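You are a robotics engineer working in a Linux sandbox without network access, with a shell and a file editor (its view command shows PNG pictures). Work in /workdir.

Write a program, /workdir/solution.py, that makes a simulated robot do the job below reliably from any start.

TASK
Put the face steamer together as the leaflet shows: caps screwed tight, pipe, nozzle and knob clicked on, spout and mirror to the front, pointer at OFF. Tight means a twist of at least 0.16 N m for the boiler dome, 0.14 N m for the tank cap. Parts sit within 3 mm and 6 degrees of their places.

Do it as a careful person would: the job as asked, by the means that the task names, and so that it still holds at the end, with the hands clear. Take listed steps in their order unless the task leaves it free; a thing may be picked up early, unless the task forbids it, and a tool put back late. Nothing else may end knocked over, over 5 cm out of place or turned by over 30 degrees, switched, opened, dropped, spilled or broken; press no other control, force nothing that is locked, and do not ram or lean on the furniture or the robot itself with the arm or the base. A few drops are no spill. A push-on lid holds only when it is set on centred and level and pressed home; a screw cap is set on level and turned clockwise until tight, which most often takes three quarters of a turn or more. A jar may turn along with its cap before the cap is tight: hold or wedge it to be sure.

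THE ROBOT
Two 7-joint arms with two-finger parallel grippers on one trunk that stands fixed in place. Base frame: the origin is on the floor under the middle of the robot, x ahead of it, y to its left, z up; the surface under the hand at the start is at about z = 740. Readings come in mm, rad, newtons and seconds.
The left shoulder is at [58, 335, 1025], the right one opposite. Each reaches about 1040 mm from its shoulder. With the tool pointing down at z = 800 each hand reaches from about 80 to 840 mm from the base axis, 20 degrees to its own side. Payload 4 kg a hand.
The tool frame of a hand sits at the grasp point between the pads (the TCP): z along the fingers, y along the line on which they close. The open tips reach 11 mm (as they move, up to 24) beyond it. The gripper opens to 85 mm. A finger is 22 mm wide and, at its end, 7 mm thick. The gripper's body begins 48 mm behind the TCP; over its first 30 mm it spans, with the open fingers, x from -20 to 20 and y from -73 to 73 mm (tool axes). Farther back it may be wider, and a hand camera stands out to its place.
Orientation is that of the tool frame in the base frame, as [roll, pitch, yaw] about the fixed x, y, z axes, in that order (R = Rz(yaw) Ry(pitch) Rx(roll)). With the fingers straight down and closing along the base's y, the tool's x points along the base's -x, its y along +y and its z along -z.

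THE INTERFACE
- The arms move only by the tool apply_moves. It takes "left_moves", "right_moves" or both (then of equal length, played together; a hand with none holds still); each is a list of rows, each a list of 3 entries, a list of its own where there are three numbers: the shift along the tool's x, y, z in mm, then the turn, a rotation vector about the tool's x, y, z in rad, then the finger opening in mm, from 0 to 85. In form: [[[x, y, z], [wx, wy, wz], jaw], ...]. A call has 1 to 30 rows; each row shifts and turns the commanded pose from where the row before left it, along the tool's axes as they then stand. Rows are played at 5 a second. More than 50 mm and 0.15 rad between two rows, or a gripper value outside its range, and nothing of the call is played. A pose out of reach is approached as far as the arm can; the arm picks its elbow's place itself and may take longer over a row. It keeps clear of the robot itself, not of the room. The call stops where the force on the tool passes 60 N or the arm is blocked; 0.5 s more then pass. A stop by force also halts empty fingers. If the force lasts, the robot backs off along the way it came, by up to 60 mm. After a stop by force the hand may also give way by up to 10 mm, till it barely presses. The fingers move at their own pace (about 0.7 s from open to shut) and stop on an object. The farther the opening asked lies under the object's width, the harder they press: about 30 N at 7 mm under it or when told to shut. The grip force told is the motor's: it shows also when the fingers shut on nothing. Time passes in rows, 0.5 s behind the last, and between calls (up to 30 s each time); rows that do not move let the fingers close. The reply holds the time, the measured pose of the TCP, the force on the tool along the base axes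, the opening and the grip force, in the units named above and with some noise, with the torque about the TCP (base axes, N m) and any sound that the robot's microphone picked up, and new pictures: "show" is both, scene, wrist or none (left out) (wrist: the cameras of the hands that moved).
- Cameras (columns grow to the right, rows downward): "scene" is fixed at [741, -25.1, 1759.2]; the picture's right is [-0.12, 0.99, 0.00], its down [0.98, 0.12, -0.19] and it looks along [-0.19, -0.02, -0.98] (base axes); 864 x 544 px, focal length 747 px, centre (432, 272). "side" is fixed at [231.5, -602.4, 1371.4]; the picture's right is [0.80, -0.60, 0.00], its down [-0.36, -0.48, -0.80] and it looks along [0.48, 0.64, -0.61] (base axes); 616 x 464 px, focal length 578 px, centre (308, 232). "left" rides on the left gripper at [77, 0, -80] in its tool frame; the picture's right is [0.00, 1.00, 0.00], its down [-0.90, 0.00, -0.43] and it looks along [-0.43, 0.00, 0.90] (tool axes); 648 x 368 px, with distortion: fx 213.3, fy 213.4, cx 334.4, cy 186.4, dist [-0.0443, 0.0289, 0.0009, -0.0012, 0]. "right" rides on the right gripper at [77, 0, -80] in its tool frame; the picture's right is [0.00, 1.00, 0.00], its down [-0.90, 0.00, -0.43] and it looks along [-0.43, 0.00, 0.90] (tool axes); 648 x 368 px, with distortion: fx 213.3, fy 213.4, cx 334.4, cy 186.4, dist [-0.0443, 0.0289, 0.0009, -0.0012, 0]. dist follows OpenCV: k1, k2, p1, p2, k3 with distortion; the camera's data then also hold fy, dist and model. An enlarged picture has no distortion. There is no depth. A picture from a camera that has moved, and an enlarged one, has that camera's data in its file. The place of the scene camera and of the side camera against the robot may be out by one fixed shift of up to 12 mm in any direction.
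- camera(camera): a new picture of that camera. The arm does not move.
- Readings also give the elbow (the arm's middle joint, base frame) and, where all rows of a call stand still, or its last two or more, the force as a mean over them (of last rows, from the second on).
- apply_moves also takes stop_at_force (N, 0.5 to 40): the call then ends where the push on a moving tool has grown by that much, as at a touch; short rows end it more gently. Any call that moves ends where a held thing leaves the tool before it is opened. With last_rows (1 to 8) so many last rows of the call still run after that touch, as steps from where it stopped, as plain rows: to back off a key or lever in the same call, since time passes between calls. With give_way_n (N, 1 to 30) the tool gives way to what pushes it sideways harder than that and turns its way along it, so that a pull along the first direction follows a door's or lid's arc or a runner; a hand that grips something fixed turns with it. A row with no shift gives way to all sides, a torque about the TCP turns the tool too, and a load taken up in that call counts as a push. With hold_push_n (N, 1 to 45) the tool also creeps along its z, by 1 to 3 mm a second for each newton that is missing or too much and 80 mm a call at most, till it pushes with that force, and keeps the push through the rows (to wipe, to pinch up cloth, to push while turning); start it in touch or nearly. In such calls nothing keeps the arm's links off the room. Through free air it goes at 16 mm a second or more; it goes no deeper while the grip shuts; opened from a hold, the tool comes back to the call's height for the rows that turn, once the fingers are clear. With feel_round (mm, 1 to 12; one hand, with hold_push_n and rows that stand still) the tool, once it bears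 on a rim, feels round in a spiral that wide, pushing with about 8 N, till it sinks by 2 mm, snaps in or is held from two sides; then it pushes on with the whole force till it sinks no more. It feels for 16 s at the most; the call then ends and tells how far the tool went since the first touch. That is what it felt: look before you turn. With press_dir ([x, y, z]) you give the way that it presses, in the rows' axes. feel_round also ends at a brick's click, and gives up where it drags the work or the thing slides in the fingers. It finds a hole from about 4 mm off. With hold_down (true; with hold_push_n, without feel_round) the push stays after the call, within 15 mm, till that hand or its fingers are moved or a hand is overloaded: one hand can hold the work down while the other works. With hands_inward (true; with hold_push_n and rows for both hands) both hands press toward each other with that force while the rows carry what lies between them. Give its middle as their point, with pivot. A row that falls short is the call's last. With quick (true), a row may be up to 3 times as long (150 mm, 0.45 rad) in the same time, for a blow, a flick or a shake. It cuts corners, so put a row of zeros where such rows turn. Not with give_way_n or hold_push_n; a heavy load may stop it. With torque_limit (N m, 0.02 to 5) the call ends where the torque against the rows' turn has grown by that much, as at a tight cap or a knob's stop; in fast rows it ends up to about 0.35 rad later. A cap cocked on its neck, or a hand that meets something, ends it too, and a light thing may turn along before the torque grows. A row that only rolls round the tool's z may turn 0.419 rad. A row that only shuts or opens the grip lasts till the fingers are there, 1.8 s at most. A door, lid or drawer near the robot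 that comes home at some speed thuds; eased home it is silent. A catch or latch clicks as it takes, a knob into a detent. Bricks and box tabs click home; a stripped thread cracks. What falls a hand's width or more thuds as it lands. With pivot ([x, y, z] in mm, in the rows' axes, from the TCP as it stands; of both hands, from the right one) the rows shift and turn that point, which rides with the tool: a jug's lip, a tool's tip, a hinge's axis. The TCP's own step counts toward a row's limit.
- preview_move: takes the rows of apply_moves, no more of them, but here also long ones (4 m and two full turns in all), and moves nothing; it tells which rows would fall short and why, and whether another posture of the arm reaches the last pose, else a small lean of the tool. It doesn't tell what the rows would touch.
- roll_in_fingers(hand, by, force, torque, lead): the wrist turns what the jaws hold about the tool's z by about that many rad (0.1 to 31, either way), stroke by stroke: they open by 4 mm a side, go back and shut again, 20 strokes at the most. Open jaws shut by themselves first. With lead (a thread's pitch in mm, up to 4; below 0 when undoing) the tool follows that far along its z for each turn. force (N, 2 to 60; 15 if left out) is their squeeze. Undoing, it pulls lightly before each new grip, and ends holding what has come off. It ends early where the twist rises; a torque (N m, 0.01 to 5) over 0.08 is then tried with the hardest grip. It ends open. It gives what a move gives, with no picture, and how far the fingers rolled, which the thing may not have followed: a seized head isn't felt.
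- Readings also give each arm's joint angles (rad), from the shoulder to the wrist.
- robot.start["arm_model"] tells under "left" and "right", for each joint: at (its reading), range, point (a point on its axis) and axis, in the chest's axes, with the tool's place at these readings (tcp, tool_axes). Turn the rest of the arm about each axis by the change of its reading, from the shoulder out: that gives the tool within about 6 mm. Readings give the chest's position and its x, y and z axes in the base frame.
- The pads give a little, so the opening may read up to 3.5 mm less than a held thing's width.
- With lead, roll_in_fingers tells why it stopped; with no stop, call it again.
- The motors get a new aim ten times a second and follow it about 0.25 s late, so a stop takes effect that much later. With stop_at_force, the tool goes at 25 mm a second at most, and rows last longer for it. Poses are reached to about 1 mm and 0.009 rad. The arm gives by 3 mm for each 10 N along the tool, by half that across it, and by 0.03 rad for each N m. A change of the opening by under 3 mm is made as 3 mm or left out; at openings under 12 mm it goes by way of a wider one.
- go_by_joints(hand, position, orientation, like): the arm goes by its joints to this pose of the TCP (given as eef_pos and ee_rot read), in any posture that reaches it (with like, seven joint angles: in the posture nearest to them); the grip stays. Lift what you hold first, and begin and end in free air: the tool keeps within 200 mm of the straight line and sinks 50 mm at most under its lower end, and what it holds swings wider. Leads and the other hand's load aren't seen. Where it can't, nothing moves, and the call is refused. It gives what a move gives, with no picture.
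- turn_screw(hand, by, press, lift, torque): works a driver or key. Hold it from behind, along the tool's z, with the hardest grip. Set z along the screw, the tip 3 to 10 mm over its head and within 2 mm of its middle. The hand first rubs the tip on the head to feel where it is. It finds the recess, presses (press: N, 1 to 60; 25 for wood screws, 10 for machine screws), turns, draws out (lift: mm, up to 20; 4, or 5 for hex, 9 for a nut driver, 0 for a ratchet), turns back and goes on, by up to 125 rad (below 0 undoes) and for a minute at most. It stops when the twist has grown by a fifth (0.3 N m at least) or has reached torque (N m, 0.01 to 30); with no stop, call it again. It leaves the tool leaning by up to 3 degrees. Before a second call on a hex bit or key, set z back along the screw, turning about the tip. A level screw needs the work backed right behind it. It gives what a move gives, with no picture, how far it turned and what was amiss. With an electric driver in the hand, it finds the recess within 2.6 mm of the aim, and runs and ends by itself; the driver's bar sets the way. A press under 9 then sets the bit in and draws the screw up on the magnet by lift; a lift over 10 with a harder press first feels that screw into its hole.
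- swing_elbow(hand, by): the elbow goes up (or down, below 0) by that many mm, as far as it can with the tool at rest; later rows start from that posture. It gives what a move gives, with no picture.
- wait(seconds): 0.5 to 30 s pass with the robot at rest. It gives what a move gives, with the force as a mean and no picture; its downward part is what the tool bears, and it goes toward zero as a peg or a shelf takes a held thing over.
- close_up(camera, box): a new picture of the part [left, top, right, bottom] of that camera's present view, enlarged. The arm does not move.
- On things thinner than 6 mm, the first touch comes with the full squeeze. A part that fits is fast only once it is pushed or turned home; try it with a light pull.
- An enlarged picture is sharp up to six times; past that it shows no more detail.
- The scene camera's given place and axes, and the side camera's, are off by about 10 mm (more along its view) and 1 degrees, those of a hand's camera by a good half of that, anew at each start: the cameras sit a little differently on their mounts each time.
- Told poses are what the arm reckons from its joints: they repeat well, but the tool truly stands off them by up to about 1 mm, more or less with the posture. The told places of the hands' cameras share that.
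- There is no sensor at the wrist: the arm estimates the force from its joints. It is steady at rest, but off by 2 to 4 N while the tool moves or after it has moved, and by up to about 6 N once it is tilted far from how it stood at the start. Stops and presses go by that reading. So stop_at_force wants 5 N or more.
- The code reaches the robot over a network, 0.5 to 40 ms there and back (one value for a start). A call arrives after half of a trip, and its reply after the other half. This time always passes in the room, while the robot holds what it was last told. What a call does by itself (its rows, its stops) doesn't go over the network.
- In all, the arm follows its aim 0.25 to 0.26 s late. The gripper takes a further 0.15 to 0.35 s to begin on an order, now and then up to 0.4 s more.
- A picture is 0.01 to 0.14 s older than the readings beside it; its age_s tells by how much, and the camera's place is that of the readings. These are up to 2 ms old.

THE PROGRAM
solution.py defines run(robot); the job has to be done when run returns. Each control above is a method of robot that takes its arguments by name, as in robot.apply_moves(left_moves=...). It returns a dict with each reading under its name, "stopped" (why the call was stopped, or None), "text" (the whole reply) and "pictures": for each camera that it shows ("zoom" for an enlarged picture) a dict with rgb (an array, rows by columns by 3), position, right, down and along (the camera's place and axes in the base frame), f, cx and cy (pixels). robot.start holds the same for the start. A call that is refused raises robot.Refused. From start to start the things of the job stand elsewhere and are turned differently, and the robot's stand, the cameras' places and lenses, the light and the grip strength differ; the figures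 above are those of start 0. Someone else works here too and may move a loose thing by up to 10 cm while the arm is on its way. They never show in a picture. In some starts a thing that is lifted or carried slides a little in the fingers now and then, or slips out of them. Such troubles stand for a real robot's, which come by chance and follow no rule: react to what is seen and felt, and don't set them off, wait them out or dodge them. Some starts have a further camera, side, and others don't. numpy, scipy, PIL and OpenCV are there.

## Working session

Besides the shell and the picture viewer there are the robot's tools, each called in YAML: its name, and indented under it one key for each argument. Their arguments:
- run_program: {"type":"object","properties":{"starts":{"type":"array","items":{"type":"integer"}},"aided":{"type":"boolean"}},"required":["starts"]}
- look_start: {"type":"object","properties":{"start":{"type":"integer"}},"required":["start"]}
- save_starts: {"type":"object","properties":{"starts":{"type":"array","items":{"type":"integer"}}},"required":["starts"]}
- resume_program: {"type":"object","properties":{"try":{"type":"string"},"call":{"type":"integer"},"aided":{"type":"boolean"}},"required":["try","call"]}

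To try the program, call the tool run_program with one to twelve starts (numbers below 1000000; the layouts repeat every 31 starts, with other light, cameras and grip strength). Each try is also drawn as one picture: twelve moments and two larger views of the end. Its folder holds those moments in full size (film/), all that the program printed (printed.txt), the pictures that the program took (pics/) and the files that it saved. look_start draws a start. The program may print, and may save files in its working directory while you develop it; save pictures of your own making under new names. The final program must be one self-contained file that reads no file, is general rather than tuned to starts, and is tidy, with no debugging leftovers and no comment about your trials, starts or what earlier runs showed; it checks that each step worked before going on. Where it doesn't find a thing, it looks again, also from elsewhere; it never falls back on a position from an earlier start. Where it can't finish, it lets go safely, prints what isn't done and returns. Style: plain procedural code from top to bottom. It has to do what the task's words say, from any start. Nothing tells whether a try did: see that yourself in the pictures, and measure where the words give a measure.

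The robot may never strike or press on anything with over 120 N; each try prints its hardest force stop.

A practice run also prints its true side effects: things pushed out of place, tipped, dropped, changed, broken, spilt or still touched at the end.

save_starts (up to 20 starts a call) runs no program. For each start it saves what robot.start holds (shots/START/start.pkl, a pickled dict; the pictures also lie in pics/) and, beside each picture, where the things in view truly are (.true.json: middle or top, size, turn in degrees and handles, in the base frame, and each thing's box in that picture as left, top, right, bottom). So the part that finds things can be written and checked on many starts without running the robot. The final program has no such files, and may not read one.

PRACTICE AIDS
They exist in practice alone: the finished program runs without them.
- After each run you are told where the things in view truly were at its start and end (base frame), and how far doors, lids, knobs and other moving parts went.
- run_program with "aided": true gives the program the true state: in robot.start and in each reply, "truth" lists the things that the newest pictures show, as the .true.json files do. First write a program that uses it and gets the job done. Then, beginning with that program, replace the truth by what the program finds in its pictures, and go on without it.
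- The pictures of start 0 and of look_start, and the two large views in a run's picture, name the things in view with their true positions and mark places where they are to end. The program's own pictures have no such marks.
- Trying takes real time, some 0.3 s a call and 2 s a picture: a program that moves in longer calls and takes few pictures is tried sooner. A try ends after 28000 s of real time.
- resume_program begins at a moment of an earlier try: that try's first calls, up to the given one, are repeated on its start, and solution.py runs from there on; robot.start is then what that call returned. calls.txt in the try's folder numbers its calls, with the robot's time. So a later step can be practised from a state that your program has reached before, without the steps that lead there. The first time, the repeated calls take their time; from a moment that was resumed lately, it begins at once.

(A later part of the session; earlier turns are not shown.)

```bash
cd /workdir && cat src/g_job.py
```

```text
# --------------------------------------------------------------------------------- planning

def height_of(name, pose):
    """The z of the part's highest point."""
    return place(pose, SHAPES[name]['points'])[:, 2].max()


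def grip_frame(arm, part, spin, slant):
    """The middle of the grip in the part's frame, with y along the line of closing."""
    return shift(z=np.mean(part.zone)) @ turn('y', slant) @ turn('z', spin) @ shift(y=arm.side * part.offset)


def tool_in_grip(part, lean):
    """The tool's pose in the grip's frame."""
    beyond = (np.ptp(part.zone) / 2 - 8 * abs(np.sin(np.radians(lean)))) / np.cos(np.radians(lean))
    return turn('y', -lean) @ DOWN @ shift(z=beyond - tip_reach(part.width))


def tool_costs(arm, tools, rise, opening, maps):
    """How awkward tool poses are that are come down to from rise above; inf if impossible."""
    spare = np.minimum(spare_reach(arm, tools), spare_reach(arm, shift(z=rise) @ tools))
    wound, points = winding(arm, tools), hand_points(opening)
    costs = np.interp(spare, [5, 20, 50], [5, 1, 0]) + np.interp(wound, [-10, 10, 60, 140, 240], [6, 0, 0, 2, 5])
    for heights, cost in zip(maps, (np.inf, 6, 1.5)):
        costs = costs + np.where(depth_in(heights, tools, points) > 0, cost, 0)
    for failed in arm.failed:
        costs = costs + 5 * np.exp(-(((tools - failed) * [2.7, 2.7, 2.7, 0.01]) ** 2).sum(axis=(-1, -2)))
    points = place(tools, points)
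    unseen = ((points[..., 0] > job.far_edge + 10) & (points[..., 2] < TABLE + 170)).any(axis=-1)
    return np.where((spare < 5) | (wound < -10) | (wound > 240) | unseen, np.inf, costs)


def direct_plan(name, source, target, entry, maps):
    """The easiest way for one hand to take the part from source to target."""
    part, plans = PARTS[name], []
    turned = part.spins[None, :] - part.spins[:, None]
    same = turned % (part.symmetry or 1) == 0
    lift, dropped = max(TABLE + 85 - source[2, 3], 40), part.rests * (entry > 0)
    for arm, slant in product(job.arms, part.slants):
        frames = np.array([grip_frame(arm, part, spin, slant) for spin in part.spins])
        for lean in part.leans:
            grasps = frames @ tool_in_grip(part, lean)
            takes, puts = source @ grasps, shift(z=dropped) @ target @ grasps
            put_costs = tool_costs(arm, puts, entry + 25 - dropped, part.width + 8, maps)
            if part.finish == 'screw' and entry:
                put_costs = put_costs + sum(np.isinf(np.roll(put_costs, k)) / abs(k) for k in range(-6, 7) if k)
            costs = (tool_costs(arm, takes, lift, part.width + 12, maps)[:, None] + put_costs
                     + abs(winding(arm, takes)[:, None] - winding(arm, puts)) / 100
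                     + np.where(same, (abs(lean) + abs(slant)) / 10, np.inf))
            take, put = np.unravel_index(costs.argmin(), costs.shape)
            plans.append(Record(cost=costs[take, put], name=name, part=part, arm=arm, lean=lean, frame=frames[take],
                                grasp=grasps[take], turned=turn('z', turned[take, put]), source=source, stage=None))
    return min(plans, key=lambda plan: plan.cost)


def stage_poses(name):
    """Poses on the free table in front of the housing where the part can be taken anew."""
    spots = [job.housing @ shift(x, -150) for x in (0, -50, 50)]
    spot = max(spots, key=lambda s: min([100] + [gap(s, p) for other, p in job.loose.items() if other != name]))
    return [shift(*spot[:2, 3], TABLE) @ rest for rest in turns(range(0, PARTS[name].symmetry or 1, 30))]


def make_plan(name):
    """How to bring a part to its seat: directly, or by way of the table for a better grip."""
    part, source, maps = PARTS[name], job.loose[name], height_maps(name, (2, 5, 10))
    job.far_edge = max(place(pose, shape['points'])[:, 0].max() for shape, pose in things())
    seat = job.housing @ part.seat
    plans = [direct_plan(name, source, seat, part.entry, maps)]
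    if plans[0].cost > 10 and name != 'mirror':
        for stage in stage_poses(name):
            plan = direct_plan(name, source, stage, 0, maps)
            plan.cost += 6 + direct_plan(name, stage, seat, part.entry, maps).cost
            plan.stage = stage
            plans.append(plan)
    plan = min(plans, key=lambda plan: plan.cost)
    if plan.cost == np.inf:
        raise Unfinished(f'no hand can bring the {name} to its place')
    debug('plan', name, plan.arm.name, 'cost %.1f' % plan.cost, 'lean', plan.lean, 'spin', round(yaw_of(plan.frame)), 'slant', round(tilt_of(plan.frame)), 'turned', round(yaw_of(plan.turned)), 'staged' * (plan.stage is not None))  #D
    return plan


def hover(plan, pose, clearance):
    """The tool's pose on its way to the part at pose, that far over the part's top."""
    return over(pose @ plan.grasp, plan.arm.opening, height_of(plan.name, pose) + clearance, (pose @ plan.frame)[:3, 2])


def seat_of(plan, height=0.0):
    return shift(z=height) @ job.housing @ plan.part.seat @ plan.turned


# ------------------------------------------------------------------------- taking and giving

def holding(arm):
    width = PARTS[arm.held].width
    return max(width - 5, 4.5) < grip_width(arm) < width + 3


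def held_pose(arm):
    return tool_pose(arm) @ inverse(arm.grasp)


def bring_to(arm, pose, **options):
    """Move straight until the held part has that pose. Tells if the move was stopped."""
    return move(arm, pose @ arm.grasp, **options)


def let_go(plan, pose):
    """Open the fingers a little and draw them up off the part, which stands at pose."""
    arm = plan.arm
    set_opening(arm, max(plan.part.width + 9, 16))
    arm.held = None
    move(arm, over(tool_pose(arm), arm.opening, height_of(plan.name, pose) + 14, (pose @ plan.frame)[:3, 2]))


def grip(plan, pose):
    """Come down on the part from just above it and close the fingers. Tells if they hold it."""
    arm, tool = plan.arm, pose @ plan.grasp
    arm.opening = plan.part.width + 12
    move(arm, hover(plan, pose, 6), still=3)
    if move(arm, tool, pitch=5, stop_at_force=9):
        arm.failed.append(tool)
        return False
    set_opening(arm, plan.part.width - plan.part.squeeze)
    found = inverse(pose) @ tool_pose(arm)
    arm.held, arm.grasp = plan.name, found @ shift(y=found[:3, 1] @ (plan.grasp - found)[:3, 3])
    debug('  grip', grip_width(arm), job.readings[arm.name + '_grip_force'], step_of(inverse(tool) @ tool_pose(arm)))  #D
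    return holding(arm)


def take(name):
    """Look, plan and pick the part up. Returns the plan, or None if the part is not in the hand."""
    find_parts([name])
    if name not in job.loose:
        raise Unfinished(f'the {name} was not found')
    plan, pose = make_plan(name), job.loose[name]
    arm = plan.arm
    tallest = max(height_of(other, at) for other, at in job.loose.items() if other in (name, 'tank', 'dome', 'filter'))
    arm.opening = 85
    high = over(pose @ plan.grasp, 85, max(tallest + 15, height_of(name, pose) + 45))
    travel(arm, shift(*-25 * unit(np.r_[high[:2, 3] - arm.shoulder[:2], 0])) @ high)
    update_parts(look(arm, around(pose, 95, max(50, np.ptp(SHAPES[name]['points'][:, 2])))), pose[:2, 3], 110)
    if name not in job.loose or gap(job.loose[name], pose) > 20:
        return None

    plan, pose = make_plan(name), job.loose[name]
    if plan.arm is not arm:
        return None
    arm.opening = max(plan.part.width + 12, 40)
    if not travel(arm, hover(plan, pose, 14)):
        arm.failed.append(pose @ plan.grasp)
        return None
    pose, score = refit(look(arm, place(pose, SHAPES[name]['points']) + [[[-15, -15, 0]], [[15, 15, 0]]]), name, pose)
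    debug('  hover %.2f' % score, step_of(inverse(job.loose[name]) @ pose), truth_error(name, pose))  #D
    if score < 0.8 * plan.part.likeness:
        del job.loose[name]
        return None

    job.loose[name] = plan.source = pose
    if grip(plan, pose):
        move(arm, shift(z=28) @ tool_pose(arm), pitch=9, still=0)
        if holding(arm):
            del job.loose[name]
            return plan
    let_go(plan, pose)


def measure_grip(plan, target, others=()):
    """See how the part sits in the fingers, where it may have slid.

    Returns the view, which also shows the target, or None if the part cannot be made out.
    """
    arm, play, shape = plan.arm, plan.part.play, SHAPES[plan.name]
    pose = held_pose(arm)
    frame = pose @ plan.frame
    view = look(arm, np.vstack([place(pose, shape['points']), around(target, 45)]))

    def merit(entry):
        step = step_of(inverse(frame) @ entry[0] @ inverse(pose) @ frame)
        debug('  held %.2f' % entry[1], step)  #D
        return entry[1] - min(0.035 * norm(step[:3]) + 0.01 * norm(step[3:]), 0.12)

    fits = [fit([view], shape, pose, np.minimum(play, [0.3, 0.3, 0.15, 1, 1, 1]), frame, others, tries=0),
            fit([view], shape, pose, play, frame, others, tries=6)]
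    if max(quality for _, quality in fits) < 0.45:
        fits += [fit([view], shape, shift(*-sunk * frame[:3, 2]) @ pose, np.multiply(play, [2, 1, 1, 1, 1.5, 1]), frame,
                     others, tries=8) for sunk in (9, 20)]
    pose, quality = max(fits, key=merit)
    debug_fit(view, plan.name, shape, pose, others, quality)  #D
    debug('       chose %.2f' % quality, 'w', grip_width(arm), truth_error(plan.name, pose))  #D
    if quality > 0.28:
        arm.grasp = inverse(pose) @ tool_pose(arm)
        return view


def set_down(plan, target):
    """Stand the held part at target, on the table or where it came from."""
    arm, name = plan.arm, plan.name
    if holding(arm):
        travel(arm, shift(z=40) @ target @ arm.grasp)
    if holding(arm):
        measure_grip(plan, target)
        bring_to(arm, shift(z=25) @ target)
        bring_to(arm, shift(z=-1) @ target, pitch=3, stop_at_force=7)
        job.loose[name] = job.last_seen[name] = target
        let_go(plan, target)
    else:
        job.last_seen[name], arm.held = tool_pose(arm), None


def line_up(plan):
    """Hold the part just over its seat, by sight. Tells if it got there."""
    arm, entry = plan.arm, plan.part.entry
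    for _ in range(6):
        if not holding(arm):
            return False
        view = measure_grip(plan, seat_of(plan, entry))
        if view is None:
            move(arm, shift(z=8) @ tool_pose(arm))
        elif refit_housing(view, [(SHAPES[plan.name], held_pose(arm))]):
            off = step_of(inverse(seat_of(plan, entry + 5)) @ held_pose(arm))
            bring_to(arm, seat_of(plan, entry + 5), pitch=8)
            if norm(off[:2]) < 2 and norm(off[3:]) < 2 and abs(off[2]) < 5:
                return True
        elif not find_housing(arm) or not travel(arm, seat_of(plan, entry + 25) @ arm.grasp):
            return False
    return False


def insert(plan):
    """Lower the held part into its seat, trying round about where it catches.

    Tells if it went in as far as it goes by itself.
    """
    arm, part = plan.arm, plan.part
    depth = {'drop': part.rests, 'screw': part.rests - 2}.get(part.finish, -1.5)
    depth -= DEEPER.get(plan.name, 0)  #D

    def height():
        return held_pose(arm)[2, 3] - seat_of(plan)[2, 3]

    if not travel(arm, seat_of(plan, part.entry + 25) @ arm.grasp):
        return False
    for radius, force in ((0, 8), (0, 13), (1, 9), (2, 9)):
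        if not line_up(plan):
            return False
        debug('  aim', step_of(inverse(seat_of(plan)) @ held_pose(arm)))  #D
        for angle in range(0, 360, 60) if radius else [0]:
            aside = shift(*radius * turn('z', angle)[:2, 0])
            aside = aside @ debug_offset(plan.name)  #D
            if radius or plan.name in OFFSET:
                bring_to(arm, aside @ seat_of(plan, height()), still=1)
            stopped = bring_to(arm, aside @ seat_of(plan, depth), pitch=4, stop_at_force=force)
            debug('  down', step_of(inverse(seat_of(plan)) @ held_pose(arm)), job.readings[arm.name + '_wrist_force'])  #D
            if stopped and holding(arm) and height() < part.rests + 10:
                measure_grip(plan, seat_of(plan, part.entry), things())
            if not holding(arm):
                return False
            if height() < part.rests + 3 + DEEPER.get(plan.name, 0):
                return True
            move(arm, shift(z=4) @ tool_pose(arm))
        move(arm, shift(z=max(part.entry + 5 - height(), 0)) @ tool_pose(arm), pitch=6)
    return False


# -------------------------------------------------------------------------------- fastening

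TIGHT, THREAD_PITCH = 0.25, 3


def twist_on(arm):
    return job.readings[arm.name + '_wrist_torque'][2]


def screw_on(plan):
    """Turn the held cap clockwise, stroke by stroke. Tells if it has become tight.

    The twist that it withstands is what the wrist is relieved of when the fingers open.
    """
    arm, part, seat = plan.arm, plan.part, seat_of(plan)
    seat[:2, 3], start = held_pose(arm)[:2, 3], held_pose(arm)[2, 3] - seat[2, 3]
    thread = 360 * part.rests / THREAD_PITCH

    def tool_at(angle, turned):
        return shift(z=start - THREAD_PITCH * min(turned, thread) / 360 - 1.2) @ seat @ turn('z', angle) @ arm.grasp

    def room(direction):
        tools = np.array([tool_at(direction * angle, thread) for angle in range(7, 176, 7)])
        free = tool_costs(arm, tools, 0, part.width + 9, height_maps(plan.name, (2, 4, 6))) < np.inf
        return direction * 7 * int(np.r_[free & (winding(arm, tools) > 0), False].argmin())

    low, high = room(-1), room(1)
    angle, turned, stopped = 0, 0, False
    for _ in range(50):
        end = max(low, angle - 14) if stopped else low
        stroke = [tool_at(a, turned + angle - a) for a in [*range(angle - 7, end, -7), end, end, end]]
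        stopped = play(arm, stroke, in_touch=True, torque_limit=1.0 if stopped else 0.3)
        reached = wrap(yaw_of(inverse(seat) @ held_pose(arm))) if stopped else end
        turned, angle, twist = turned + angle - reached, 7 * round(reached / 7), twist_on(arm)
        debug('  stroke', (low, high), 'turned %.0f' % turned, 'z %.1f' % (held_pose(arm)[2, 3] - seat[2, 3]), job.readings[arm.name + '_wrist_torque'], job.readings[arm.name + '_wrist_force'], grip_width(arm))  #D
        set_opening(arm, part.width + 9)
        debug('     twist %.2f' % (twist - twist_on(arm)), job.readings[arm.name + '_wrist_torque'], job.readings[arm.name + '_wrist_force'], debug_screw(plan))  #D
        if twist - twist_on(arm) > TIGHT and turned > thread / 2:
            return True
        if turned > 2.5 * thread:
            break
        back = min(high, max(low + 14, angle) if stopped else low + 175)
        play(arm, [tool_at(a, turned) for a in [*range(angle, back, 7), back, back]])
        set_opening(arm, part.width - part.squeeze)
        angle = back
    return False


def press_home(plan, force):
    """Press down on a part that lies on its seat, with the tips of the fingers."""
    arm, (opening, height), seat = plan.arm, plan.part.press, seat_of(plan)
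    edge = shift(-10 * np.sign(plan.lean), 0, -tip_reach(opening))
    tool = seat @ turn('z', yaw_of(plan.frame)) @ shift(z=height) @ turn('y', -plan.lean) @ DOWN @ edge
    above = over(tool, opening, height_of(plan.name, seat) + plan.part.rests + 4)
    if gap(tool_pose(arm), above) > 30:
        travel(arm, shift(z=20) @ above)
    arm.opening = opening
    move(arm, above, still=4)
    move(arm, shift(z=-0.65 * force) @ tool, pitch=2.5, stop_at_force=force)
    debug('  press', step_of(inverse(tool) @ tool_pose(arm)), job.readings[arm.name + '_wrist_force'])  #D
    move(arm, shift(z=6) @ above, still=0, in_touch=True)
    set_opening(arm, 70)


def sits_right(plan, off):
    slack = 1.3 if plan.name == 'cucumber' else 1
    return norm(off[:2]) < 2.5 * slack and abs(off[2]) < 2.8 * slack and norm(off[3:5]) < 4.5 * slack and abs(off[5]) < 4


def check_seat(plan):
    """Look at the part on its seat, if need be from other sides too.

    Returns its pose, or None if it is not there, and whether it sits right.
    """
    arm, name, shape = plan.arm, plan.name, SHAPES[plan.name]
    seen, needed = None, 0.7 * plan.part.likeness
    for swing in (None, 20, 100):
        if swing:
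            job.loose[name] = seat_of(plan, 10)
            aim_camera(arm, seat_of(plan, plan.part.entry), 230, swing)
            del job.loose[name]
        view = look(arm, np.vstack([place(seat_of(plan), shape['points']), around(seat_of(plan, plan.part.entry), 50)]))
        if not refit_housing(view, [(shape, seat_of(plan))]) and swing:
            find_housing(arm)
        seat = seat_of(plan)
        home, home_score = refit(view, name, seat, [0.5, 0.5, 0.7, 1, 1, 3])
        raised, score = refit(view, name, shift(z=7) @ seat, [1.5, 1.5, 4, 4, 4, 4])
        debug('  check %.2f/%.2f' % (home_score, score), step_of(inverse(seat) @ home), step_of(inverse(seat) @ raised), truth_error(name, seat))  #D
        pose, score = (raised, score) if score > 1.15 * home_score else (home, home_score)
        if score > needed:
            seen, needed = pose, max(needed, 0.85 * score)
            if sits_right(plan, step_of(inverse(seat) @ pose)):
                return pose, True
    return seen, False


def finish(plan):
    """Fasten the inserted part and let go of it. Tells if it then sits right."""
    name, part = plan.name, plan.part
    tight = part.finish == 'screw' and holding(plan.arm) and screw_on(plan)
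    let_go(plan, seat_of(plan, part.rests))
    for force in (25, 35, 40):
        if part.finish == 'drop' or (part.finish == 'snap' and job.clicks == plan.clicks):
            press_home(plan, 8 if part.finish == 'drop' else force)
        pose, right = check_seat(plan)
        fast = {'snap': job.clicks > plan.clicks, 'screw': tight}.get(part.finish)
        if right and fast is not False:
            job.fitted[name] = part.seat @ plan.turned
            return True
        if fast or pose is None or part.press is None:
            break
    if fast and pose is not None:
        job.loose[name] = pose
        raise Unfinished(f'the {name} does not sit right')
    if pose is not None:
        job.loose[name] = pose
    job.last_seen[name] = job.housing
    return False


def assemble(name):
    """Fit one part, taking it anew as often as it is lost or found out of place."""
    for arm in job.arms:
        arm.failed = []
    for _ in range(12):
        plan = take(name)
        if plan is None:
            continue
        arm, plan.clicks = plan.arm, job.clicks
        if plan.stage is not None:
            set_down(plan, plan.stage @ plan.turned)
        elif insert(plan) or (not holding(arm) and gap(held_pose(arm), seat_of(plan)) < 10):
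            if finish(plan):
                return
        else:
            arm.failed.append(seat_of(plan) @ plan.grasp)
            set_down(plan, plan.source)
    raise Unfinished(f'the {name} could not be fitted')


def prepare():
    """Find the housing, the trays and the parts, and calibrate the hands' cameras."""
    if debug_resume(): return  #D
    for arm in job.arms:
        unwind(arm)
    find_housing_and_trays()
    for arm in job.arms:
        calibrate(arm)
        survey(min(job.trays, key=lambda tray: gap(tray, shift(*arm.shoulder))))
    find_parts(['mirror'])


def run(robot):
    vars(job).update(robot=robot, readings=dict(robot.start), housing=None, trays=[], loose={}, fitted={},
                     last_seen={}, clicks=0)
    job.arms = [make_arm('left', 1), make_arm('right', -1)]
    try:
        prepare()
        for name in PARTS:
            if name in job.fitted: continue  #D
            debug_state(name)  #D
            assemble(name)
            print(f'The {name} is in place.')
    except Unfinished as reason:
        print(f'Stopped: {reason}. Not fitted:', ', '.join(name for name in PARTS if name not in job.fitted))
    for arm in job.arms:
        if not arm.parked:
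            park(arm)
    debug_end()  #D
```

```bash
cd /workdir && ls runs/013_start1 runs/013_start1/film runs/014_start32 && tail -60 runs/013_start1/printed.txt | cut -c1-220
```

```text
runs/013_start1:
calls.txt
film
film.png
log.pkl
pics
printed.txt
solution.py

runs/013_start1/film:
00_0s.png
01_15s.png
02_33s.png
03_56s.png
04_83s.png
05_97s.png
06_119s.png
07_136s.png
08_161s.png
09_195s.png
10_222s.png
11_251s.png

runs/014_start32:
calls.txt
film
film.png
pics
printed.txt
solution.py
[12 26]    miss [-0.22 -0.4  -1.06  0.21 -0.29 -0.  ] [0.405, 0.995, 0.073, 0.646, -0.058, 1.506, 0.272]
[13 26]   search housing 50 0.49
[13 26] mount [ -4.78  -0.14 -13.33   0.1   -0.19   0.11] housing [ 643.23   99.61  739.67   -0.     -0.   -102.6 ] residual 2.22
[15 33] found basket 0.55 [717.21 297.25 743.91] 0.00 true-est [ 1.8 -0.3 -0.4] tilt 0/0 yaw 0
[15 33] found ring 0.46 [720.74 422.31 751.44] 0.00 true-est [ 2.3 -0.3 -0.5] tilt 0/0 yaw 0
[15 33] found dome 0.43 [531.6  427.54 743.91] -0.00 true-est [ 1.4 -0.5 -0.4] tilt 0/0 yaw 0
[15 33] found cup 0.41 [522.94 302.18 744.  ] -0.00 true-est [ 1.1 -0.2  0.1] tilt 0/0 yaw 0
[15 33] found nozzle 0.37 [636.72 424.8  743.92] -125.95 true-est [ 1.4 -0.7  0.2] tilt 0/0 yaw -1
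[15 33] found pipe 0.34 [617.69 294.87 743.95] -0.00 true-est [ 1.3 -0.9  0. ] tilt 0/0 yaw 0
[15 33] found cucumber 0.30 [674.36 358.37 743.89] -0.00 true-est [ 1.6 -0.4  0.1] tilt 0/0 yaw 0
[18 56]    miss [-1.32 -1.7  -0.69  0.09  0.11  0.23] [0.501, 0.956, -0.565, 0.679, 0.452, 1.588, 2.672]
[19 56]   search housing 50 0.65
[21 59]   search housing 50 0.51
[22 64]    miss [ 0.15  0.18  0.24  0.02  0.23 -0.51] [0.609, 1.056, -0.367, 0.562, 0.314, 1.552, 1.328]
[23 64]   search housing 50 0.59
[25 68]   search housing 50 0.61
[25 68] mount [ 2.08 -4.36 12.76  0.36  0.06  0.16] housing [ 644.9    99.7   739.86   -0.     -0.   -102.71] residual 2.13
[27 75] found cap 0.61 [ 520.68 -112.7   744.01] -0.00 true-est [ 0.3 -0.3 -0. ] tilt 0/0 yaw 0
[27 75] found battery 0.42 [ 619.02 -234.47  743.97] 87.53 true-est [-0.  -0.5  0. ] tilt 0/0 yaw -179
[27 75] found vial 0.42 [ 570.26 -173.48  743.91] -0.00 true-est [-0.3 -0.5  0.1] tilt 0/0 yaw 0
[27 75] found filter 0.41 [ 621.02 -114.24  743.82] -0.00 true-est [-0.  -0.8 -0.3] tilt 0/0 yaw 0
[27 75] found tank 0.37 [ 518.92 -232.47  743.99] 88.80 true-est [ 0.1 -0.5  0. ] tilt 0/0 yaw -180
[27 75] found mirror 0.37 [ 716.37 -240.91  743.9 ] -88.68 true-est [-0.7 -0.1  0.1] tilt 1/0 yaw -2
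[27 75] found knob 0.26 [ 715.75 -110.87  743.9 ] -49.64 true-est [ 0.2 -0.1 -0.1] tilt 0/0 yaw 9
[27 75] ===== cup real 122 cpu 26
[27 75] plan cup left cost 0.0 lean 0 spin 50 slant 0 turned 90 
[30 87] plan cup left cost 0.0 lean 0 spin 50 slant 0 turned 90 
[32 92]   hover 0.40 [ 0.31  0.12 -0.12 -0.01  0.02  0.  ] true-est [ 0.5 -0.6  0.1] tilt 0/0 yaw 0
[35 97]   grip 41.60 43.10 [ 0.37 -0.54  0.05  0.09 -0.13  0.12]
[37 100]    ! stopped in row 6 (left hand): the held thing left the tool
[37 100]    miss [ 13.22 121.95  10.84  -0.19   0.13  -7.5 ] [-0.017, 0.714, -0.337, 1.419, 0.253, 1.052, 1.991]
[40 104] found cup 0.39 [548.98 274.91 743.99] 0.00 true-est [ 1.  -0.9  0.1] tilt 0/0 yaw 0
[40 104] plan cup left cost 0.0 lean 0 spin 10 slant 0 turned 90 
[42 108] plan cup left cost 0.0 lean 0 spin 10 slant 0 turned 90 
[44 112]   hover 0.44 [ 0.18 -0.21 -0.01  0.    0.   -0.  ] true-est [ 0.7 -0.7 -0. ] tilt 0/0 yaw 0
[47 118]   grip 42.10 43.50 [-0.43  0.15 -0.16  0.03  0.12 -0.12]
[49 120]    ! stopped in row 1 (left hand): the held thing left the tool
[49 120]    miss [127.58 122.67  53.97   0.02  -0.01 -12.77] [-0.169, 0.717, -0.45, 1.625, 0.377, 0.888, 2.539]
[52 124] found cup 0.37 [547.64 277.48 744.  ] 0.00 true-est [ 1.4 -0.5  0. ] tilt 0/0 yaw 0
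[52 124] plan cup left cost 1.1 lean 0 spin 60 slant 0 turned 110 
[53 128]    miss [-0.53 -0.61 -0.67 -0.02 -0.11 -0.19] [-0.099, 0.6, -0.309, 1.702, 0.229, 0.873, 1.784]
[54 128] plan cup left cost 1.1 lean 0 spin 60 slant 0 turned 110 
[56 133]   hover 0.44 [ 0.09 -0.05  0.01 -0.01  0.01 -0.  ] true-est [ 1.  -0.2 -0.1] tilt 0/0 yaw 0
[59 138]   grip 42.10 44.20 [ 0.04 -0.61 -0.12 -0.04 -0.12 -0.19]
[60 140]    ! stopped in row 4 (left hand): the held thing left the tool
[62 142] plan cup left cost 1.1 lean 0 spin 60 slant 0 turned 110 
[64 144] plan cup left cost 1.1 lean 0 spin 60 slant 0 turned 110 
[66 148]   hover 0.46 [ 0.45  0.08 -0.15 -0.01  0.   -0.  ] true-est [ 0.7 -0.5 -0. ] tilt 0/0 yaw 0
[69 154]   grip 41.60 43.70 [-0.45 -0.33  0.32  0.03 -0.3   0.09]
[71 157]    ! stopped in row 6 (left hand): the held thing left the tool
[71 157]    miss [-33.67  74.85   0.24  -0.04   0.01   3.11] [0.073, 0.763, -0.276, 1.265, 0.215, 1.141, 1.656]
[79 178]    miss [-0.54  0.39  0.83  0.02  0.31 -0.26] [-0.199, 0.435, -0.675, 1.676, 0.321, 1.094, 2.616]
[86 200]    miss [ 0.09 -0.2   1.46  0.21  0.    0.09] [0.178, 0.695, -0.597, 1.206, 0.377, 1.353, 1.454]
[89 211]    miss [ 0.43 -0.04  0.46 -0.09  0.29  0.43] [0.176, 0.649, -0.469, 1.239, 0.281, 1.319, 1.518]
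[91 217]    miss [ 0.25  0.21  0.16  0.09 -0.29 -0.41] [0.295, 0.428, -0.579, 1.63, 0.255, 1.159, 1.414]
[93 222]    miss [ 0.   -0.18  0.37  0.02  0.4   0.31] [0.044, 0.3, -0.442, 2.053, 0.646, 0.737, 1.656]
[96 230]    miss [-0.28  0.54 -1.23 -0.29  0.4   0.09] [0.11, 0.386, -0.77, 2.014, 0.801, 0.833, 1.527]
Stopped: the cup was not found. Not fitted: cup, tank, filter, ring, basket, cucumber, dome, cap, knob, vial, battery, pipe, nozzle, mirror
[103 251] end real 406 cpu 61
                                                                                                                                                                                                                            
```

View /workdir/start0/pics/000_scene.png

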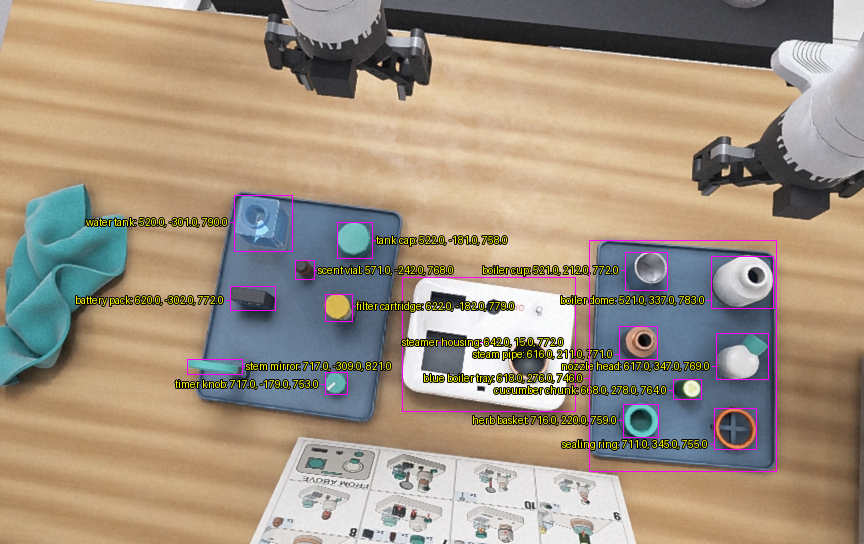

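```bash
cd /workdir && for d in runs/014_*; do echo "== $d"; grep -E "grip|left the|plan|=====|Stopped|held|chose" $d/printed.txt | cut -c1-170 | head -70; done; diff <(python3 - <<'E'
import glob
print(''.join(open(p).read() for p in sorted(glob.glob('/workdir/src/[a-y]_*.py'))))
E
) runs/014_start1/solution.py | cut -c1-200 | grep -v "^> .*DBG\|RESUME\|ARM_MODEL" | tail -60
```

```text
== runs/014_start1
[10 18]   grip 41.20 43.30 [-0.15  0.38 -0.04 -0.21 -0.11 -0.11]
[25 39]   grip 41.20 43.90 [ 0.12 -0.07  0.06 -0.09  0.   -0.01]
[40 61]   grip 41.20 43.70 [-0.22  0.05 -0.74  0.21  0.4  -0.01]
[55 83]   grip 41.20 44.00 [-0.53  0.06 -0.04  0.32  0.23  0.13]
[70 104]   grip 41.20 43.80 [-0.29 -0.08 -0.94  0.09 -0.29  0.18]
[85 126]   grip 41.20 43.80 [-0.41 -0.01  0.26  0.09 -0.17  0.3 ]
[100 147]   grip 41.20 43.60 [-0.28  0.65 -0.34  0.09 -0.17 -0.33]
[115 169]   grip 41.20 43.80 [ 0.03 -0.51  0.16  0.09  0.4   0.18]
[131 197]   grip 52.00 44.10 [-0.11 -0.3   0.39  0.02 -0.11 -0.22]
[146 219]   grip 52.00 44.00 [ 0.4  -0.01  0.39  0.09 -0.06 -0.22]
[161 241]   grip 52.00 44.10 [-0.2  -0.2  -0.61  0.09 -0.   -0.22]
[176 264]   grip 52.00 43.90 [ 0.21  0.3  -0.91  0.02 -0.11 -0.16]
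[191 286]   grip 52.00 44.20 [-0.19  0.4   0.69 -0.03 -0.11 -0.28]
[206 309]   grip 52.00 43.50 [-0.3  -0.19  0.69  0.09  0.    0.01]
[221 331]   grip 52.00 44.40 [-0.19  0.4  -0.31  0.09  0.    0.01]
[236 354]   grip 52.00 44.10 [ 0.07 -1.6  -0.61  0.03 -0.4  -0.11]
[252 382]   grip 39.10 43.70 [-0.37 -0.25 -0.45  0.03 -0.   -0.23]
[267 404]   grip 39.10 43.80 [ 0.27 -0.47  0.25 -0.02  0.17 -0.11]
[282 427]   grip 39.10 43.50 [-1.13  0.46 -0.25  0.03 -0.23  0.02]
[297 450]   grip 39.10 43.20 [-0.2  -0.46  0.75  0.02 -0.11  0.02]
[312 472]   grip 39.10 43.30 [-0.61 -1.37  0.35 -0.32  0.23  0.02]
[327 494]   grip 39.10 43.10 [ 0.31 -0.44  0.25 -0.32  0.29  0.02]
[342 517]   grip 39.10 44.10 [ 0.17  0.15 -0.35  0.09  0.    0.1 ]
[357 539]   grip 39.10 44.40 [ 0.21 -0.46  0.05  0.09 -0.11  0.53]
[372 563]   grip 59.60 43.80 [-0.17 -0.32  0.24 -0.32 -0.17  0.18]
[387 586]   grip 59.10 43.80 [-0.55  0.38  0.44 -0.09  0.11 -0.43]
[402 609]   grip 59.10 44.00 [-0.04 -0.14  0.34 -0.03  0.29  0.09]
[417 632]   grip 59.10 43.50 [-0.07 -0.5   0.34  0.21 -0.17 -0.43]
[432 654]   grip 59.60 44.10 [-1.07 -0.34 -0.36  0.09 -0.11  0.29]
[447 677]   grip 59.60 44.10 [-0.09  0.18 -0.56  0.09 -0.11  0.29]
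[462 699]   grip 59.60 43.20 [-0.35 -0.19  0.34  0.09  0.11  0.41]
[477 722]   grip 59.10 43.40 [-0.08 -0.27  0.14  0.32 -0.23 -0.31]
== runs/014_start32
[10 16]   grip 41.30 39.80 [ 0.23 -0.17  0.16 -0.21 -0.    0.12]
[25 38]   grip 41.30 40.30 [-0.22  0.88  0.06 -0.32  0.23 -0.28]
[26 39]    ! stopped in row 5 (left hand): the held thing left the tool
[35 48]   grip 41.30 39.90 [-0.21  0.77 -0.04  0.09 -0.11 -0.33]
[50 70]   grip 41.30 39.30 [ 0.61  0.06 -0.24  0.09 -0.11  0.18]
[65 91]   grip 41.30 39.40 [-0.23 -0.27 -0.04 -0.02 -0.    0.21]
[80 113]   grip 41.30 39.80 [-0.37 -0.25 -0.64  0.03  0.    0.38]
[95 135]   grip 41.30 39.70 [-0.08  0.29 -0.04 -0.02  0.   -0.08]
[110 156]   grip 41.30 39.70 [ 0.22 -0.17 -0.54 -0.09  0.11  0.21]
[126 183]   grip 52.10 40.30 [ 0.4  -0.01  0.19  0.38  0.17 -0.28]
[141 206]   grip 52.10 40.20 [-0.1  -0.2   0.59 -0.09  0.06 -0.34]
[156 228]   grip 52.10 40.00 [-0.69  0.51 -1.11  0.09 -0.   -0.11]
[171 250]   grip 52.10 40.30 [ 0.5   0.09 -0.11 -0.38 -0.12  0.41]
[186 272]   grip 52.10 40.20 [-0.5   0.01 -0.81 -0.09  0.17  0.41]
[201 294]   grip 52.10 39.70 [-0.69  0.71  0.19 -0.21 -0.29 -0.11]
[216 316]   grip 52.10 40.30 [-0.9   0.12 -0.51  0.32  0.12  0.29]
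[231 338]   grip 52.10 40.20 [ 0.09 -0.3  -0.71  0.21 -0.17  0.12]
[247 365]   grip 39.20 40.40 [ 0.23 -0.17  1.15 -0.09  0.17  0.  ]
[262 387]   grip 39.20 39.90 [-0.08  0.59 -0.35 -0.03 -0.    0.  ]
[277 409]   grip 39.20 39.30 [-0.56  0.43 -0.35 -0.38 -0.17  0.23]
[292 431]   grip 39.20 39.80 [-1.03  0.18  0.25  0.21 -0.11  0.26]
[307 453]   grip 39.20 40.00 [-0.    0.73  0.35  0.09 -0.17  0.04]
[322 476]   grip 39.20 40.10 [ 0.37 -0.56  0.85  0.38  0.12  0.43]
[337 498]   grip 39.20 40.30 [-0.32  0.01 -0.25  0.21 -0.17  0.1 ]
[352 520]   grip 39.20 40.00 [ 0.24  0.91 -0.25  0.21  0.11 -0.39]
[367 543]   grip 59.10 40.00 [ 0.22  0.23 -0.46 -0.03  0.   -0.4 ]
[382 566]   grip 59.10 39.60 [-0.01  0.22 -0.96  0.03  0.06 -0.4 ]
[397 588]   grip 59.70 39.70 [-0.49 -0.15  0.14 -0.09 -0.17  0.18]
[412 610]   grip 59.10 39.70 [-0.95  0.29  0.54  0.02  0.    0.01]
[427 633]   grip 59.10 39.90 [ 0.22  0.23 -0.66  0.21 -0.11  0.01]
[442 655]   grip 59.70 40.00 [-1.17  0.75 -0.66 -0.21 -0.29 -0.08]
[457 677]   grip 59.70 40.50 [-0.13 -0.18 -0.06  0.03  0.4  -0.13]
[472 700]   grip 59.70 39.80 [-0.67 -0.23  0.54 -0.21  0.   -0.08]
== runs/014_start35
[10 30]   grip 42.10 40.10 [ 0.2  -0.   -0.14  0.09 -0.11  0.12]
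[25 51]   grip 42.10 39.90 [-0.5   0.11  0.56 -0.21  0.11 -0.11]
[40 72]   grip 42.10 40.00 [ 0.4   0.19  0.26  0.09 -0.23  0.41]
[55 94]   grip 42.10 39.80 [-0.2   0.    0.56  0.21 -0.   -0.02]
[70 115]   grip 42.10 40.00 [-0.2   0.6  -0.24 -0.32  0.11 -0.09]
[85 137]   grip 42.10 40.40 [-0.2   0.2  -0.04  0.09 -0.11 -0.15]
[100 158]   grip 42.10 40.30 [ 0.1   0.2  -0.04 -0.21 -0.    0.03]
[115 180]   grip 42.10 39.80 [-0.3  -0.2  -0.54  0.03 -0.11  0.09]
[131 208]   grip 52.00 40.00 [ 0.11  0.3  -0.31 -0.32  0.29  0.11]
[146 231]   grip 52.00 40.80 [ 0.2  -0.11  0.39 -0.21 -0.11 -0.29]
[161 253]   grip 52.00 40.10 [-0.1   0.    0.29  0.09 -0.11 -0.01]
[176 276]   grip 52.00 40.40 [-0.2   0.11 -0.31 -0.09 -0.4  -0.01]
[191 297]   grip 52.00 40.30 [ 0.21  0.29 -0.61  0.09 -0.11 -0.01]
[206 320]   grip 52.00 40.30 [-0.31 -0.29 -0.71  0.44 -0.   -0.24]
[221 342]   grip 52.00 39.70 [-0.41 -0.19 -0.61 -0.09 -0.17  0.17]
[236 364]   grip 52.00 40.60 [-0.19  0.31  0.39  0.02 -0.   -0.01]
[252 392]   grip 40.00 39.90 [ 0.1   0.2  -0.15  0.03 -0.   -0.22]
[267 415]   grip 40.00 39.50 [ 0.2  -0.1  -0.15  0.03 -0.11 -0.16]
[282 437]   grip 40.00 40.20 [-0.4  -0.19 -0.85 -0.09  0.06 -0.11]
[297 459]   grip 40.00 39.60 [-0.4   0.11  0.25  0.32 -0.17 -0.11]
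[312 481]   grip 40.00 40.00 [-0.9  -0.18 -0.55  0.03 -0.   -0.11]
[327 503]   grip 40.00 39.70 [ 0.    0.    0.15 -0.09  0.   -0.28]
[342 525]   grip 40.00 40.00 [-0.4   0.21 -0.55  0.32  0.29 -0.28]
[357 548]   grip 40.00 40.30 [-0.2   0.    0.05 -0.09  0.   -0.28]
[372 571]   grip 59.10 35.30 [-0.17 -0.23  0.44  0.09  0.11  0.03]
[387 593]   grip 58.90 36.60 [-0.1  -0.02 -0.36  0.21  0.17 -0.09]
[402 615]   grip 59.10 35.60 [-0.28  0.46  0.14 -0.21 -0.23  0.37]
[417 637]   grip 58.90 36.30 [-0.72  0.09 -1.06  0.03  0.17 -0.2 ]
[432 659]   grip 58.90 36.10 [ 0.3   0.05 -0.76 -0.21 -0.11 -0.03]
[447 681]   grip 58.90 35.70 [ 0.64 -0.2  -0.66  0.09  0.29  0.03]
[462 704]   grip 59.10 35.20 [ 0.28  0.14 -0.36  0.21  0.29  0.  ]
[477 725]   grip 59.10 35.70 [-0.75  0.3  -0.96 -0.09 -0.11  0.  ]
== runs/014_start4
[10 30]   grip 42.10 32.70 [-0.4   0.21  0.06 -0.21 -0.06 -0.11]
[25 52]   grip 42.10 33.10 [ 0.39 -0.41 -0.84 -0.09  0.23 -0.16]
[40 73]   grip 42.10 34.00 [-0.51 -0.39 -0.34  0.09 -0.29  0.29]
[55 95]   grip 42.10 33.50 [ 0.29 -0.31  0.06  0.09  0.11 -0.16]
[70 116]   grip 42.10 32.90 [-0.51 -0.29  0.66 -0.21 -0.17 -0.28]
[85 138]   grip 42.10 32.50 [ 0.51  0.49 -0.04 -0.09  0.11  0.12]
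[100 159]   grip 42.10 33.00 [-0.21 -0.4  -0.44  0.21 -0.17 -0.39]
[115 180]   grip 42.10 33.10 [ 0.    0.   -0.64 -0.21 -0.    0.12]
[131 209]   grip 52.00 33.50 [-0.2   0.01 -0.11  0.02 -0.   -0.12]
[146 231]   grip 52.00 33.30 [ 0.4  -0.11 -0.11  0.09  0.    0.28]
[161 254]   grip 52.00 33.40 [-0.1  -0.1  -0.41 -0.02  0.   -0.18]
[176 276]   grip 52.00 33.80 [-0.1  -0.1  -1.11 -0.09  0.   -0.18]
[191 298]   grip 52.00 33.30 [ 0.29 -0.41 -0.11  0.49  0.11 -0.24]
[206 320]   grip 52.00 33.30 [ 0.22  0.49 -1.01 -0.03  0.29 -0.41]
[221 343]   grip 52.00 33.30 [-0.38  0.51 -0.41  0.09 -0.23 -0.01]
[236 365]   grip 52.00 32.80 [-0.31 -0.19  0.09 -0.32  0.17  0.11]
[252 394]   grip 40.00 32.80 [-0.1  -0.2  -0.15 -0.09 -0.    0.01]
[267 416]   grip 40.00 33.20 [ 0.02  1.   -0.45 -0.09  0.11  0.01]
[282 438]   grip 40.00 33.60 [ 0.01  0.6   0.45  0.32 -0.12 -0.39]
[297 461]   grip 40.00 33.20 [-0.39  0.31 -0.25 -0.03 -0.17  0.01]
[312 482]   grip 40.00 33.10 [-0.29  0.61 -0.25  0.32 -0.23  0.01]
[327 504]   grip 40.00 33.10 [-0.4   0.21 -0.55 -0.09  0.17  0.01]
[342 526]   grip 40.00 33.40 [-0.9  -0.18  0.45  0.02  0.06  0.01]
[357 548]   grip 40.00 33.60 [-0.51 -0.29 -0.45 -0.03  0.34  0.01]
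no grip
[378 582]   grip 59.60 32.90 [-0.09  0.21 -0.26 -0.21 -0.11 -0.02]
[393 604]   grip 59.60 33.30 [-0.09  0.21  0.34 -0.49  0.11  0.09]
[408 627]   grip 59.60 32.70 [-0.23  0.2  -0.06  0.21 -0.17  0.09]
[423 649]   grip 59.60 32.90 [-0.71  0.   -0.66  0.03 -0.29 -0.13]
[438 672]   grip 59.60 32.30 [ 0.   -0.14  0.14  0.03  0.17  0.28]
[453 694]   grip 59.60 32.90 [ 0.64 -0.78 -0.26  0.09 -0.   -0.01]
[468 717]   grip 59.60 32.60 [-0.14  0.14  0.14 -0.09 -0.23 -0.13]
>     a = ['%.2f' % x if isinstance(x, (float, np.floating)) else x for x in a]
> def debug_reply(control, reply):
>     extra = [l.split('; the commanded')[0] for l in reply['text'].split('\n') if any(k in l for k in ('heard', 'stopped', 'reach', 'short'))]
>     if extra: debug('   !', ' | '.join(extra)[:260])
> def debug_miss(arm, miss):
>     if norm(miss[:3]) > 1 or norm(miss[3:]) > .5: debug('   miss', miss, job.readings[arm.name + '_joint angles'])
> def debug_view(arm, view, picture):
>                     housing=job.housing, loose=dict(job.loose), fitted=dict(job.fitted), trays=list(job.trays), held=arm.held, grasp=arm.grasp)
> def debug_fit(view, name, shape, pose, others, quality):
>     e = outline(view, shape, pose, others)
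>     if len(e.points) < 5: return
>     f, s = match_edges(view, e, pose, 2); px = project(view, pose, e.points)
>     view.log['fits'].append((name, pose, quality, px.astype(np.float32), (s > .4) & (norm(f - px, axis=1) < 1)))
> def truth_error(name, pose):
>     if not t: return ''
>     p = SHAPES[name]['points']; c = place(pose, ((p.min(0) + p.max(0)) / 2)[None])[0]
>     return 'true-est %s tilt %s/%.0f yaw %.0f' % ((t['centre'] - c).round(1), t.get('tilt'), tilt_of(pose), wrap(t['yaw'] - yaw_of(pose)) if PARTS[name].symmetry else 0)
> def debug_state(name):
> def debug_resume():
>     for a, b in zip(job.arms, s['arms']): vars(a).update(b); a.aim = tool_pose(a)
>     return True
> def debug_end():
>     print(' ' * 1600)
> _run = run
> def run(robot):
>         robot.start['pictures'] = {h: robot.camera(camera=h)['pictures'][h] for h in ('left', 'right')}
>     try: _run(robot)
>     except Exception:
>         print(traceback.format_exc()); debug_end()
> 
> def run(robot):
>     vars(job).update(robot=robot, readings=dict(robot.start), housing=None, trays=[], loose={}, fitted={}, last_seen={}, clicks=0)
>     job.arms = [make_arm('left', 1), make_arm('right', -1)]
>     for a in job.arms: unwind(a)
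>     def truth():
>         r = call('camera', camera='scene'); return r['truth']
>     def pose(t):
>         c = np.array(t['centre'], float); c[2] = t['foot_top_z'][0]; return shift(*c) @ turn('z', t['yaw'])
>     try:
>       for name, zones in (('cup', ((40, 56), (18, 50))), ('tank', ((52, 80), (42, 76))), ('pipe', ((14, 40), (8, 40))), ('dome', ((32, 56), (28, 56)))):
>         for k in range(8):
>             part = PARTS[name]; part.zone = zones[k % 2]; key = OLD.get(name, name)
>             if t['tilt'] > 10: print(name, 'lies', t); job.loose.pop(name); break
>             job.loose[name] = p = pose(t)
>             job.far_edge = 900
>             plan = direct_plan(name, p, p, 0, height_maps(name, (2, 5, 10))); arm = plan.arm
>             arm.opening = part.width + 14
>             travel(arm, hover(plan, p, 14)); call('camera', camera=arm.name)
>             if not grip(plan, p): print('no grip'); let_go(plan, p); continue
>             t0 = job.readings['time']; tool = tool_pose(arm); out = []
>             for n, leg in enumerate(([(0, 0, 9), (0, 0, 18), (0, 0, 28), (0, 0, 40), (0, 0, 55)], [(8, 0, 70), (8, 8, 100), (-8, 8, 70), (0, 0, 40), (8, 8, 70), (0, 0, 100), (0, 0, 70), (0, 0, 40)],
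>                 st = play(arm, [shift(*d) @ tool for d in leg])
>                 d = np.array(t['centre']) - place(held_pose(arm), np.array([[0, 0, t['size'][2] / 2 if t['tilt'] < 3 else np.ptp(SHAPES[name]['points'][:, 2]) / 2]]))[0]
>                 out.append('t%.1f %s tilt %s' % (job.readings['time'] - t0, d.round(), t['tilt']))
>                 if st or not holding(arm): out.append('OUT'); break
>             print('CYCLE', name, part.zone, ' | '.join(out))
>             if holding(arm): move(arm, shift(z=-1) @ tool, pitch=3, stop_at_force=7)
>             let_go(plan, p); call('camera', camera=arm.name)
>     except Exception: print(traceback.format_exc())
>     print(' ' * 1600)
```

```bash
cd /workdir && grep -n "left the" runs/*/printed.txt | cut -c1-200; grep -B14 -A8 "left the" runs/013_start4/printed.txt | cut -c1-200
```

```text
runs/009_start7/printed.txt:2:ring 72.1 grip:[5, -23, 25] t1 w4.0  lift:[12, -25, 55] t0 w0.0 ['stopped in row 3 (left hand): the held thing left the tool; the commanded pose is now the measured one']
runs/013_start1/printed.txt:35:[37 100]    ! stopped in row 6 (left hand): the held thing left the tool
runs/013_start1/printed.txt:42:[49 120]    ! stopped in row 1 (left hand): the held thing left the tool
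runs/013_start1/printed.txt:50:[60 140]    ! stopped in row 4 (left hand): the held thing left the tool
runs/013_start1/printed.txt:55:[71 157]    ! stopped in row 6 (left hand): the held thing left the tool
runs/013_start4/printed.txt:310:[327 625]    ! stopped in row 8 (left hand): the held thing left the tool
runs/014_start32/printed.txt:5:[26 39]    ! stopped in row 5 (left hand): the held thing left the tool
[309 592]        chose 0.67 w 39.10 true-est [-0.8  0.9 -0.6] tilt 0/0 yaw 0
[309 592]   housing 0.57 [-0.01  0.    0.01 -0.   -0.    0.01]
[310 593]   aim [ 0.47 -0.53 22.03 -0.47 -0.1   0.09]
[311 595]   down [ 0.07  0.62  1.04  0.32 -0.24 -0.33] [1.0, 1.3, 4.2]
[315 604]    ! heard: snap
[315 604]   press [-0.79 -0.48  1.58  0.09 -0.48 -0.03] [-2.0, 2.2, 19.9]
[318 606]   housing 0.63 [ 0.16 -0.04 -0.15 -0.   -0.   -0.02]
[318 606]   check 0.29/0.29 [-0.28  0.04 -0.25 -0.01  0.06  0.  ] [-0.33  0.06 -0.21  0.02  0.09  0.  ] true-est [-0.6  0.7 -0.8] tilt 0/0 yaw 0
The pipe is in place.
[318 606] ===== nozzle real 991 cpu 57
[318 606] plan nozzle left cost 6.7 lean -12 spin -114 slant 0 turned 0 
[320 612] plan nozzle left cost 6.7 lean -12 spin -114 slant 0 turned 0 
[322 615]   hover 0.66 [ 0.02 -0.04 -0.17 -0.01 -0.    0.15] true-est [ 0.  -0.1  0.4] tilt 0/0 yaw -0
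[325 621]   grip 41.60 33.30 [ 0.67 -0.23 -0.08 -0.13 -0.13  0.23]
[327 625]    ! stopped in row 8 (left hand): the held thing left the tool
[327 625]    miss [ -57.56 -139.28   64.68   -4.33    0.28   19.47] [0.187, 0.768, -0.086, 1.237, -0.058, 0.955, 0.534]
[333 642]    miss [ 0.75  0.71  0.31  0.09 -0.09 -0.09] [-0.384, 0.511, -0.675, 1.564, 0.368, 1.14, 2.604]
[342 672]    miss [ 1.63  0.34  0.88 -0.21  0.11  0.24] [0.175, 0.78, -0.501, 1.009, 0.346, 1.431, 1.527]
[345 682]    miss [-1.08  0.22  1.07  0.09  0.17 -0.1 ] [-0.024, 0.738, -0.469, 1.077, 0.311, 1.393, 1.534]
[346 682] found mirror 0.25 [ 771.91 -406.38  743.94] 83.87 true-est [-6.6  9.3  0.1] tilt 1/0 yaw -176
[348 695]    miss [-1.54  0.14 -0.82 -0.09  0.4  -0.14] [0.262, 0.819, -0.524, 0.934, 0.368, 1.471, 1.532]
[351 706]    miss [ 0.6  -0.76  0.97  0.26  0.29  0.13] [0.354, 0.564, -0.787, 1.506, 0.405, 1.246, 1.323]
[357 726]    miss [ 0.24 -0.19  1.35  0.14  0.29  0.45] [-0.066, 0.415, -0.625, 1.936, 0.761, 0.824, 1.6]
```

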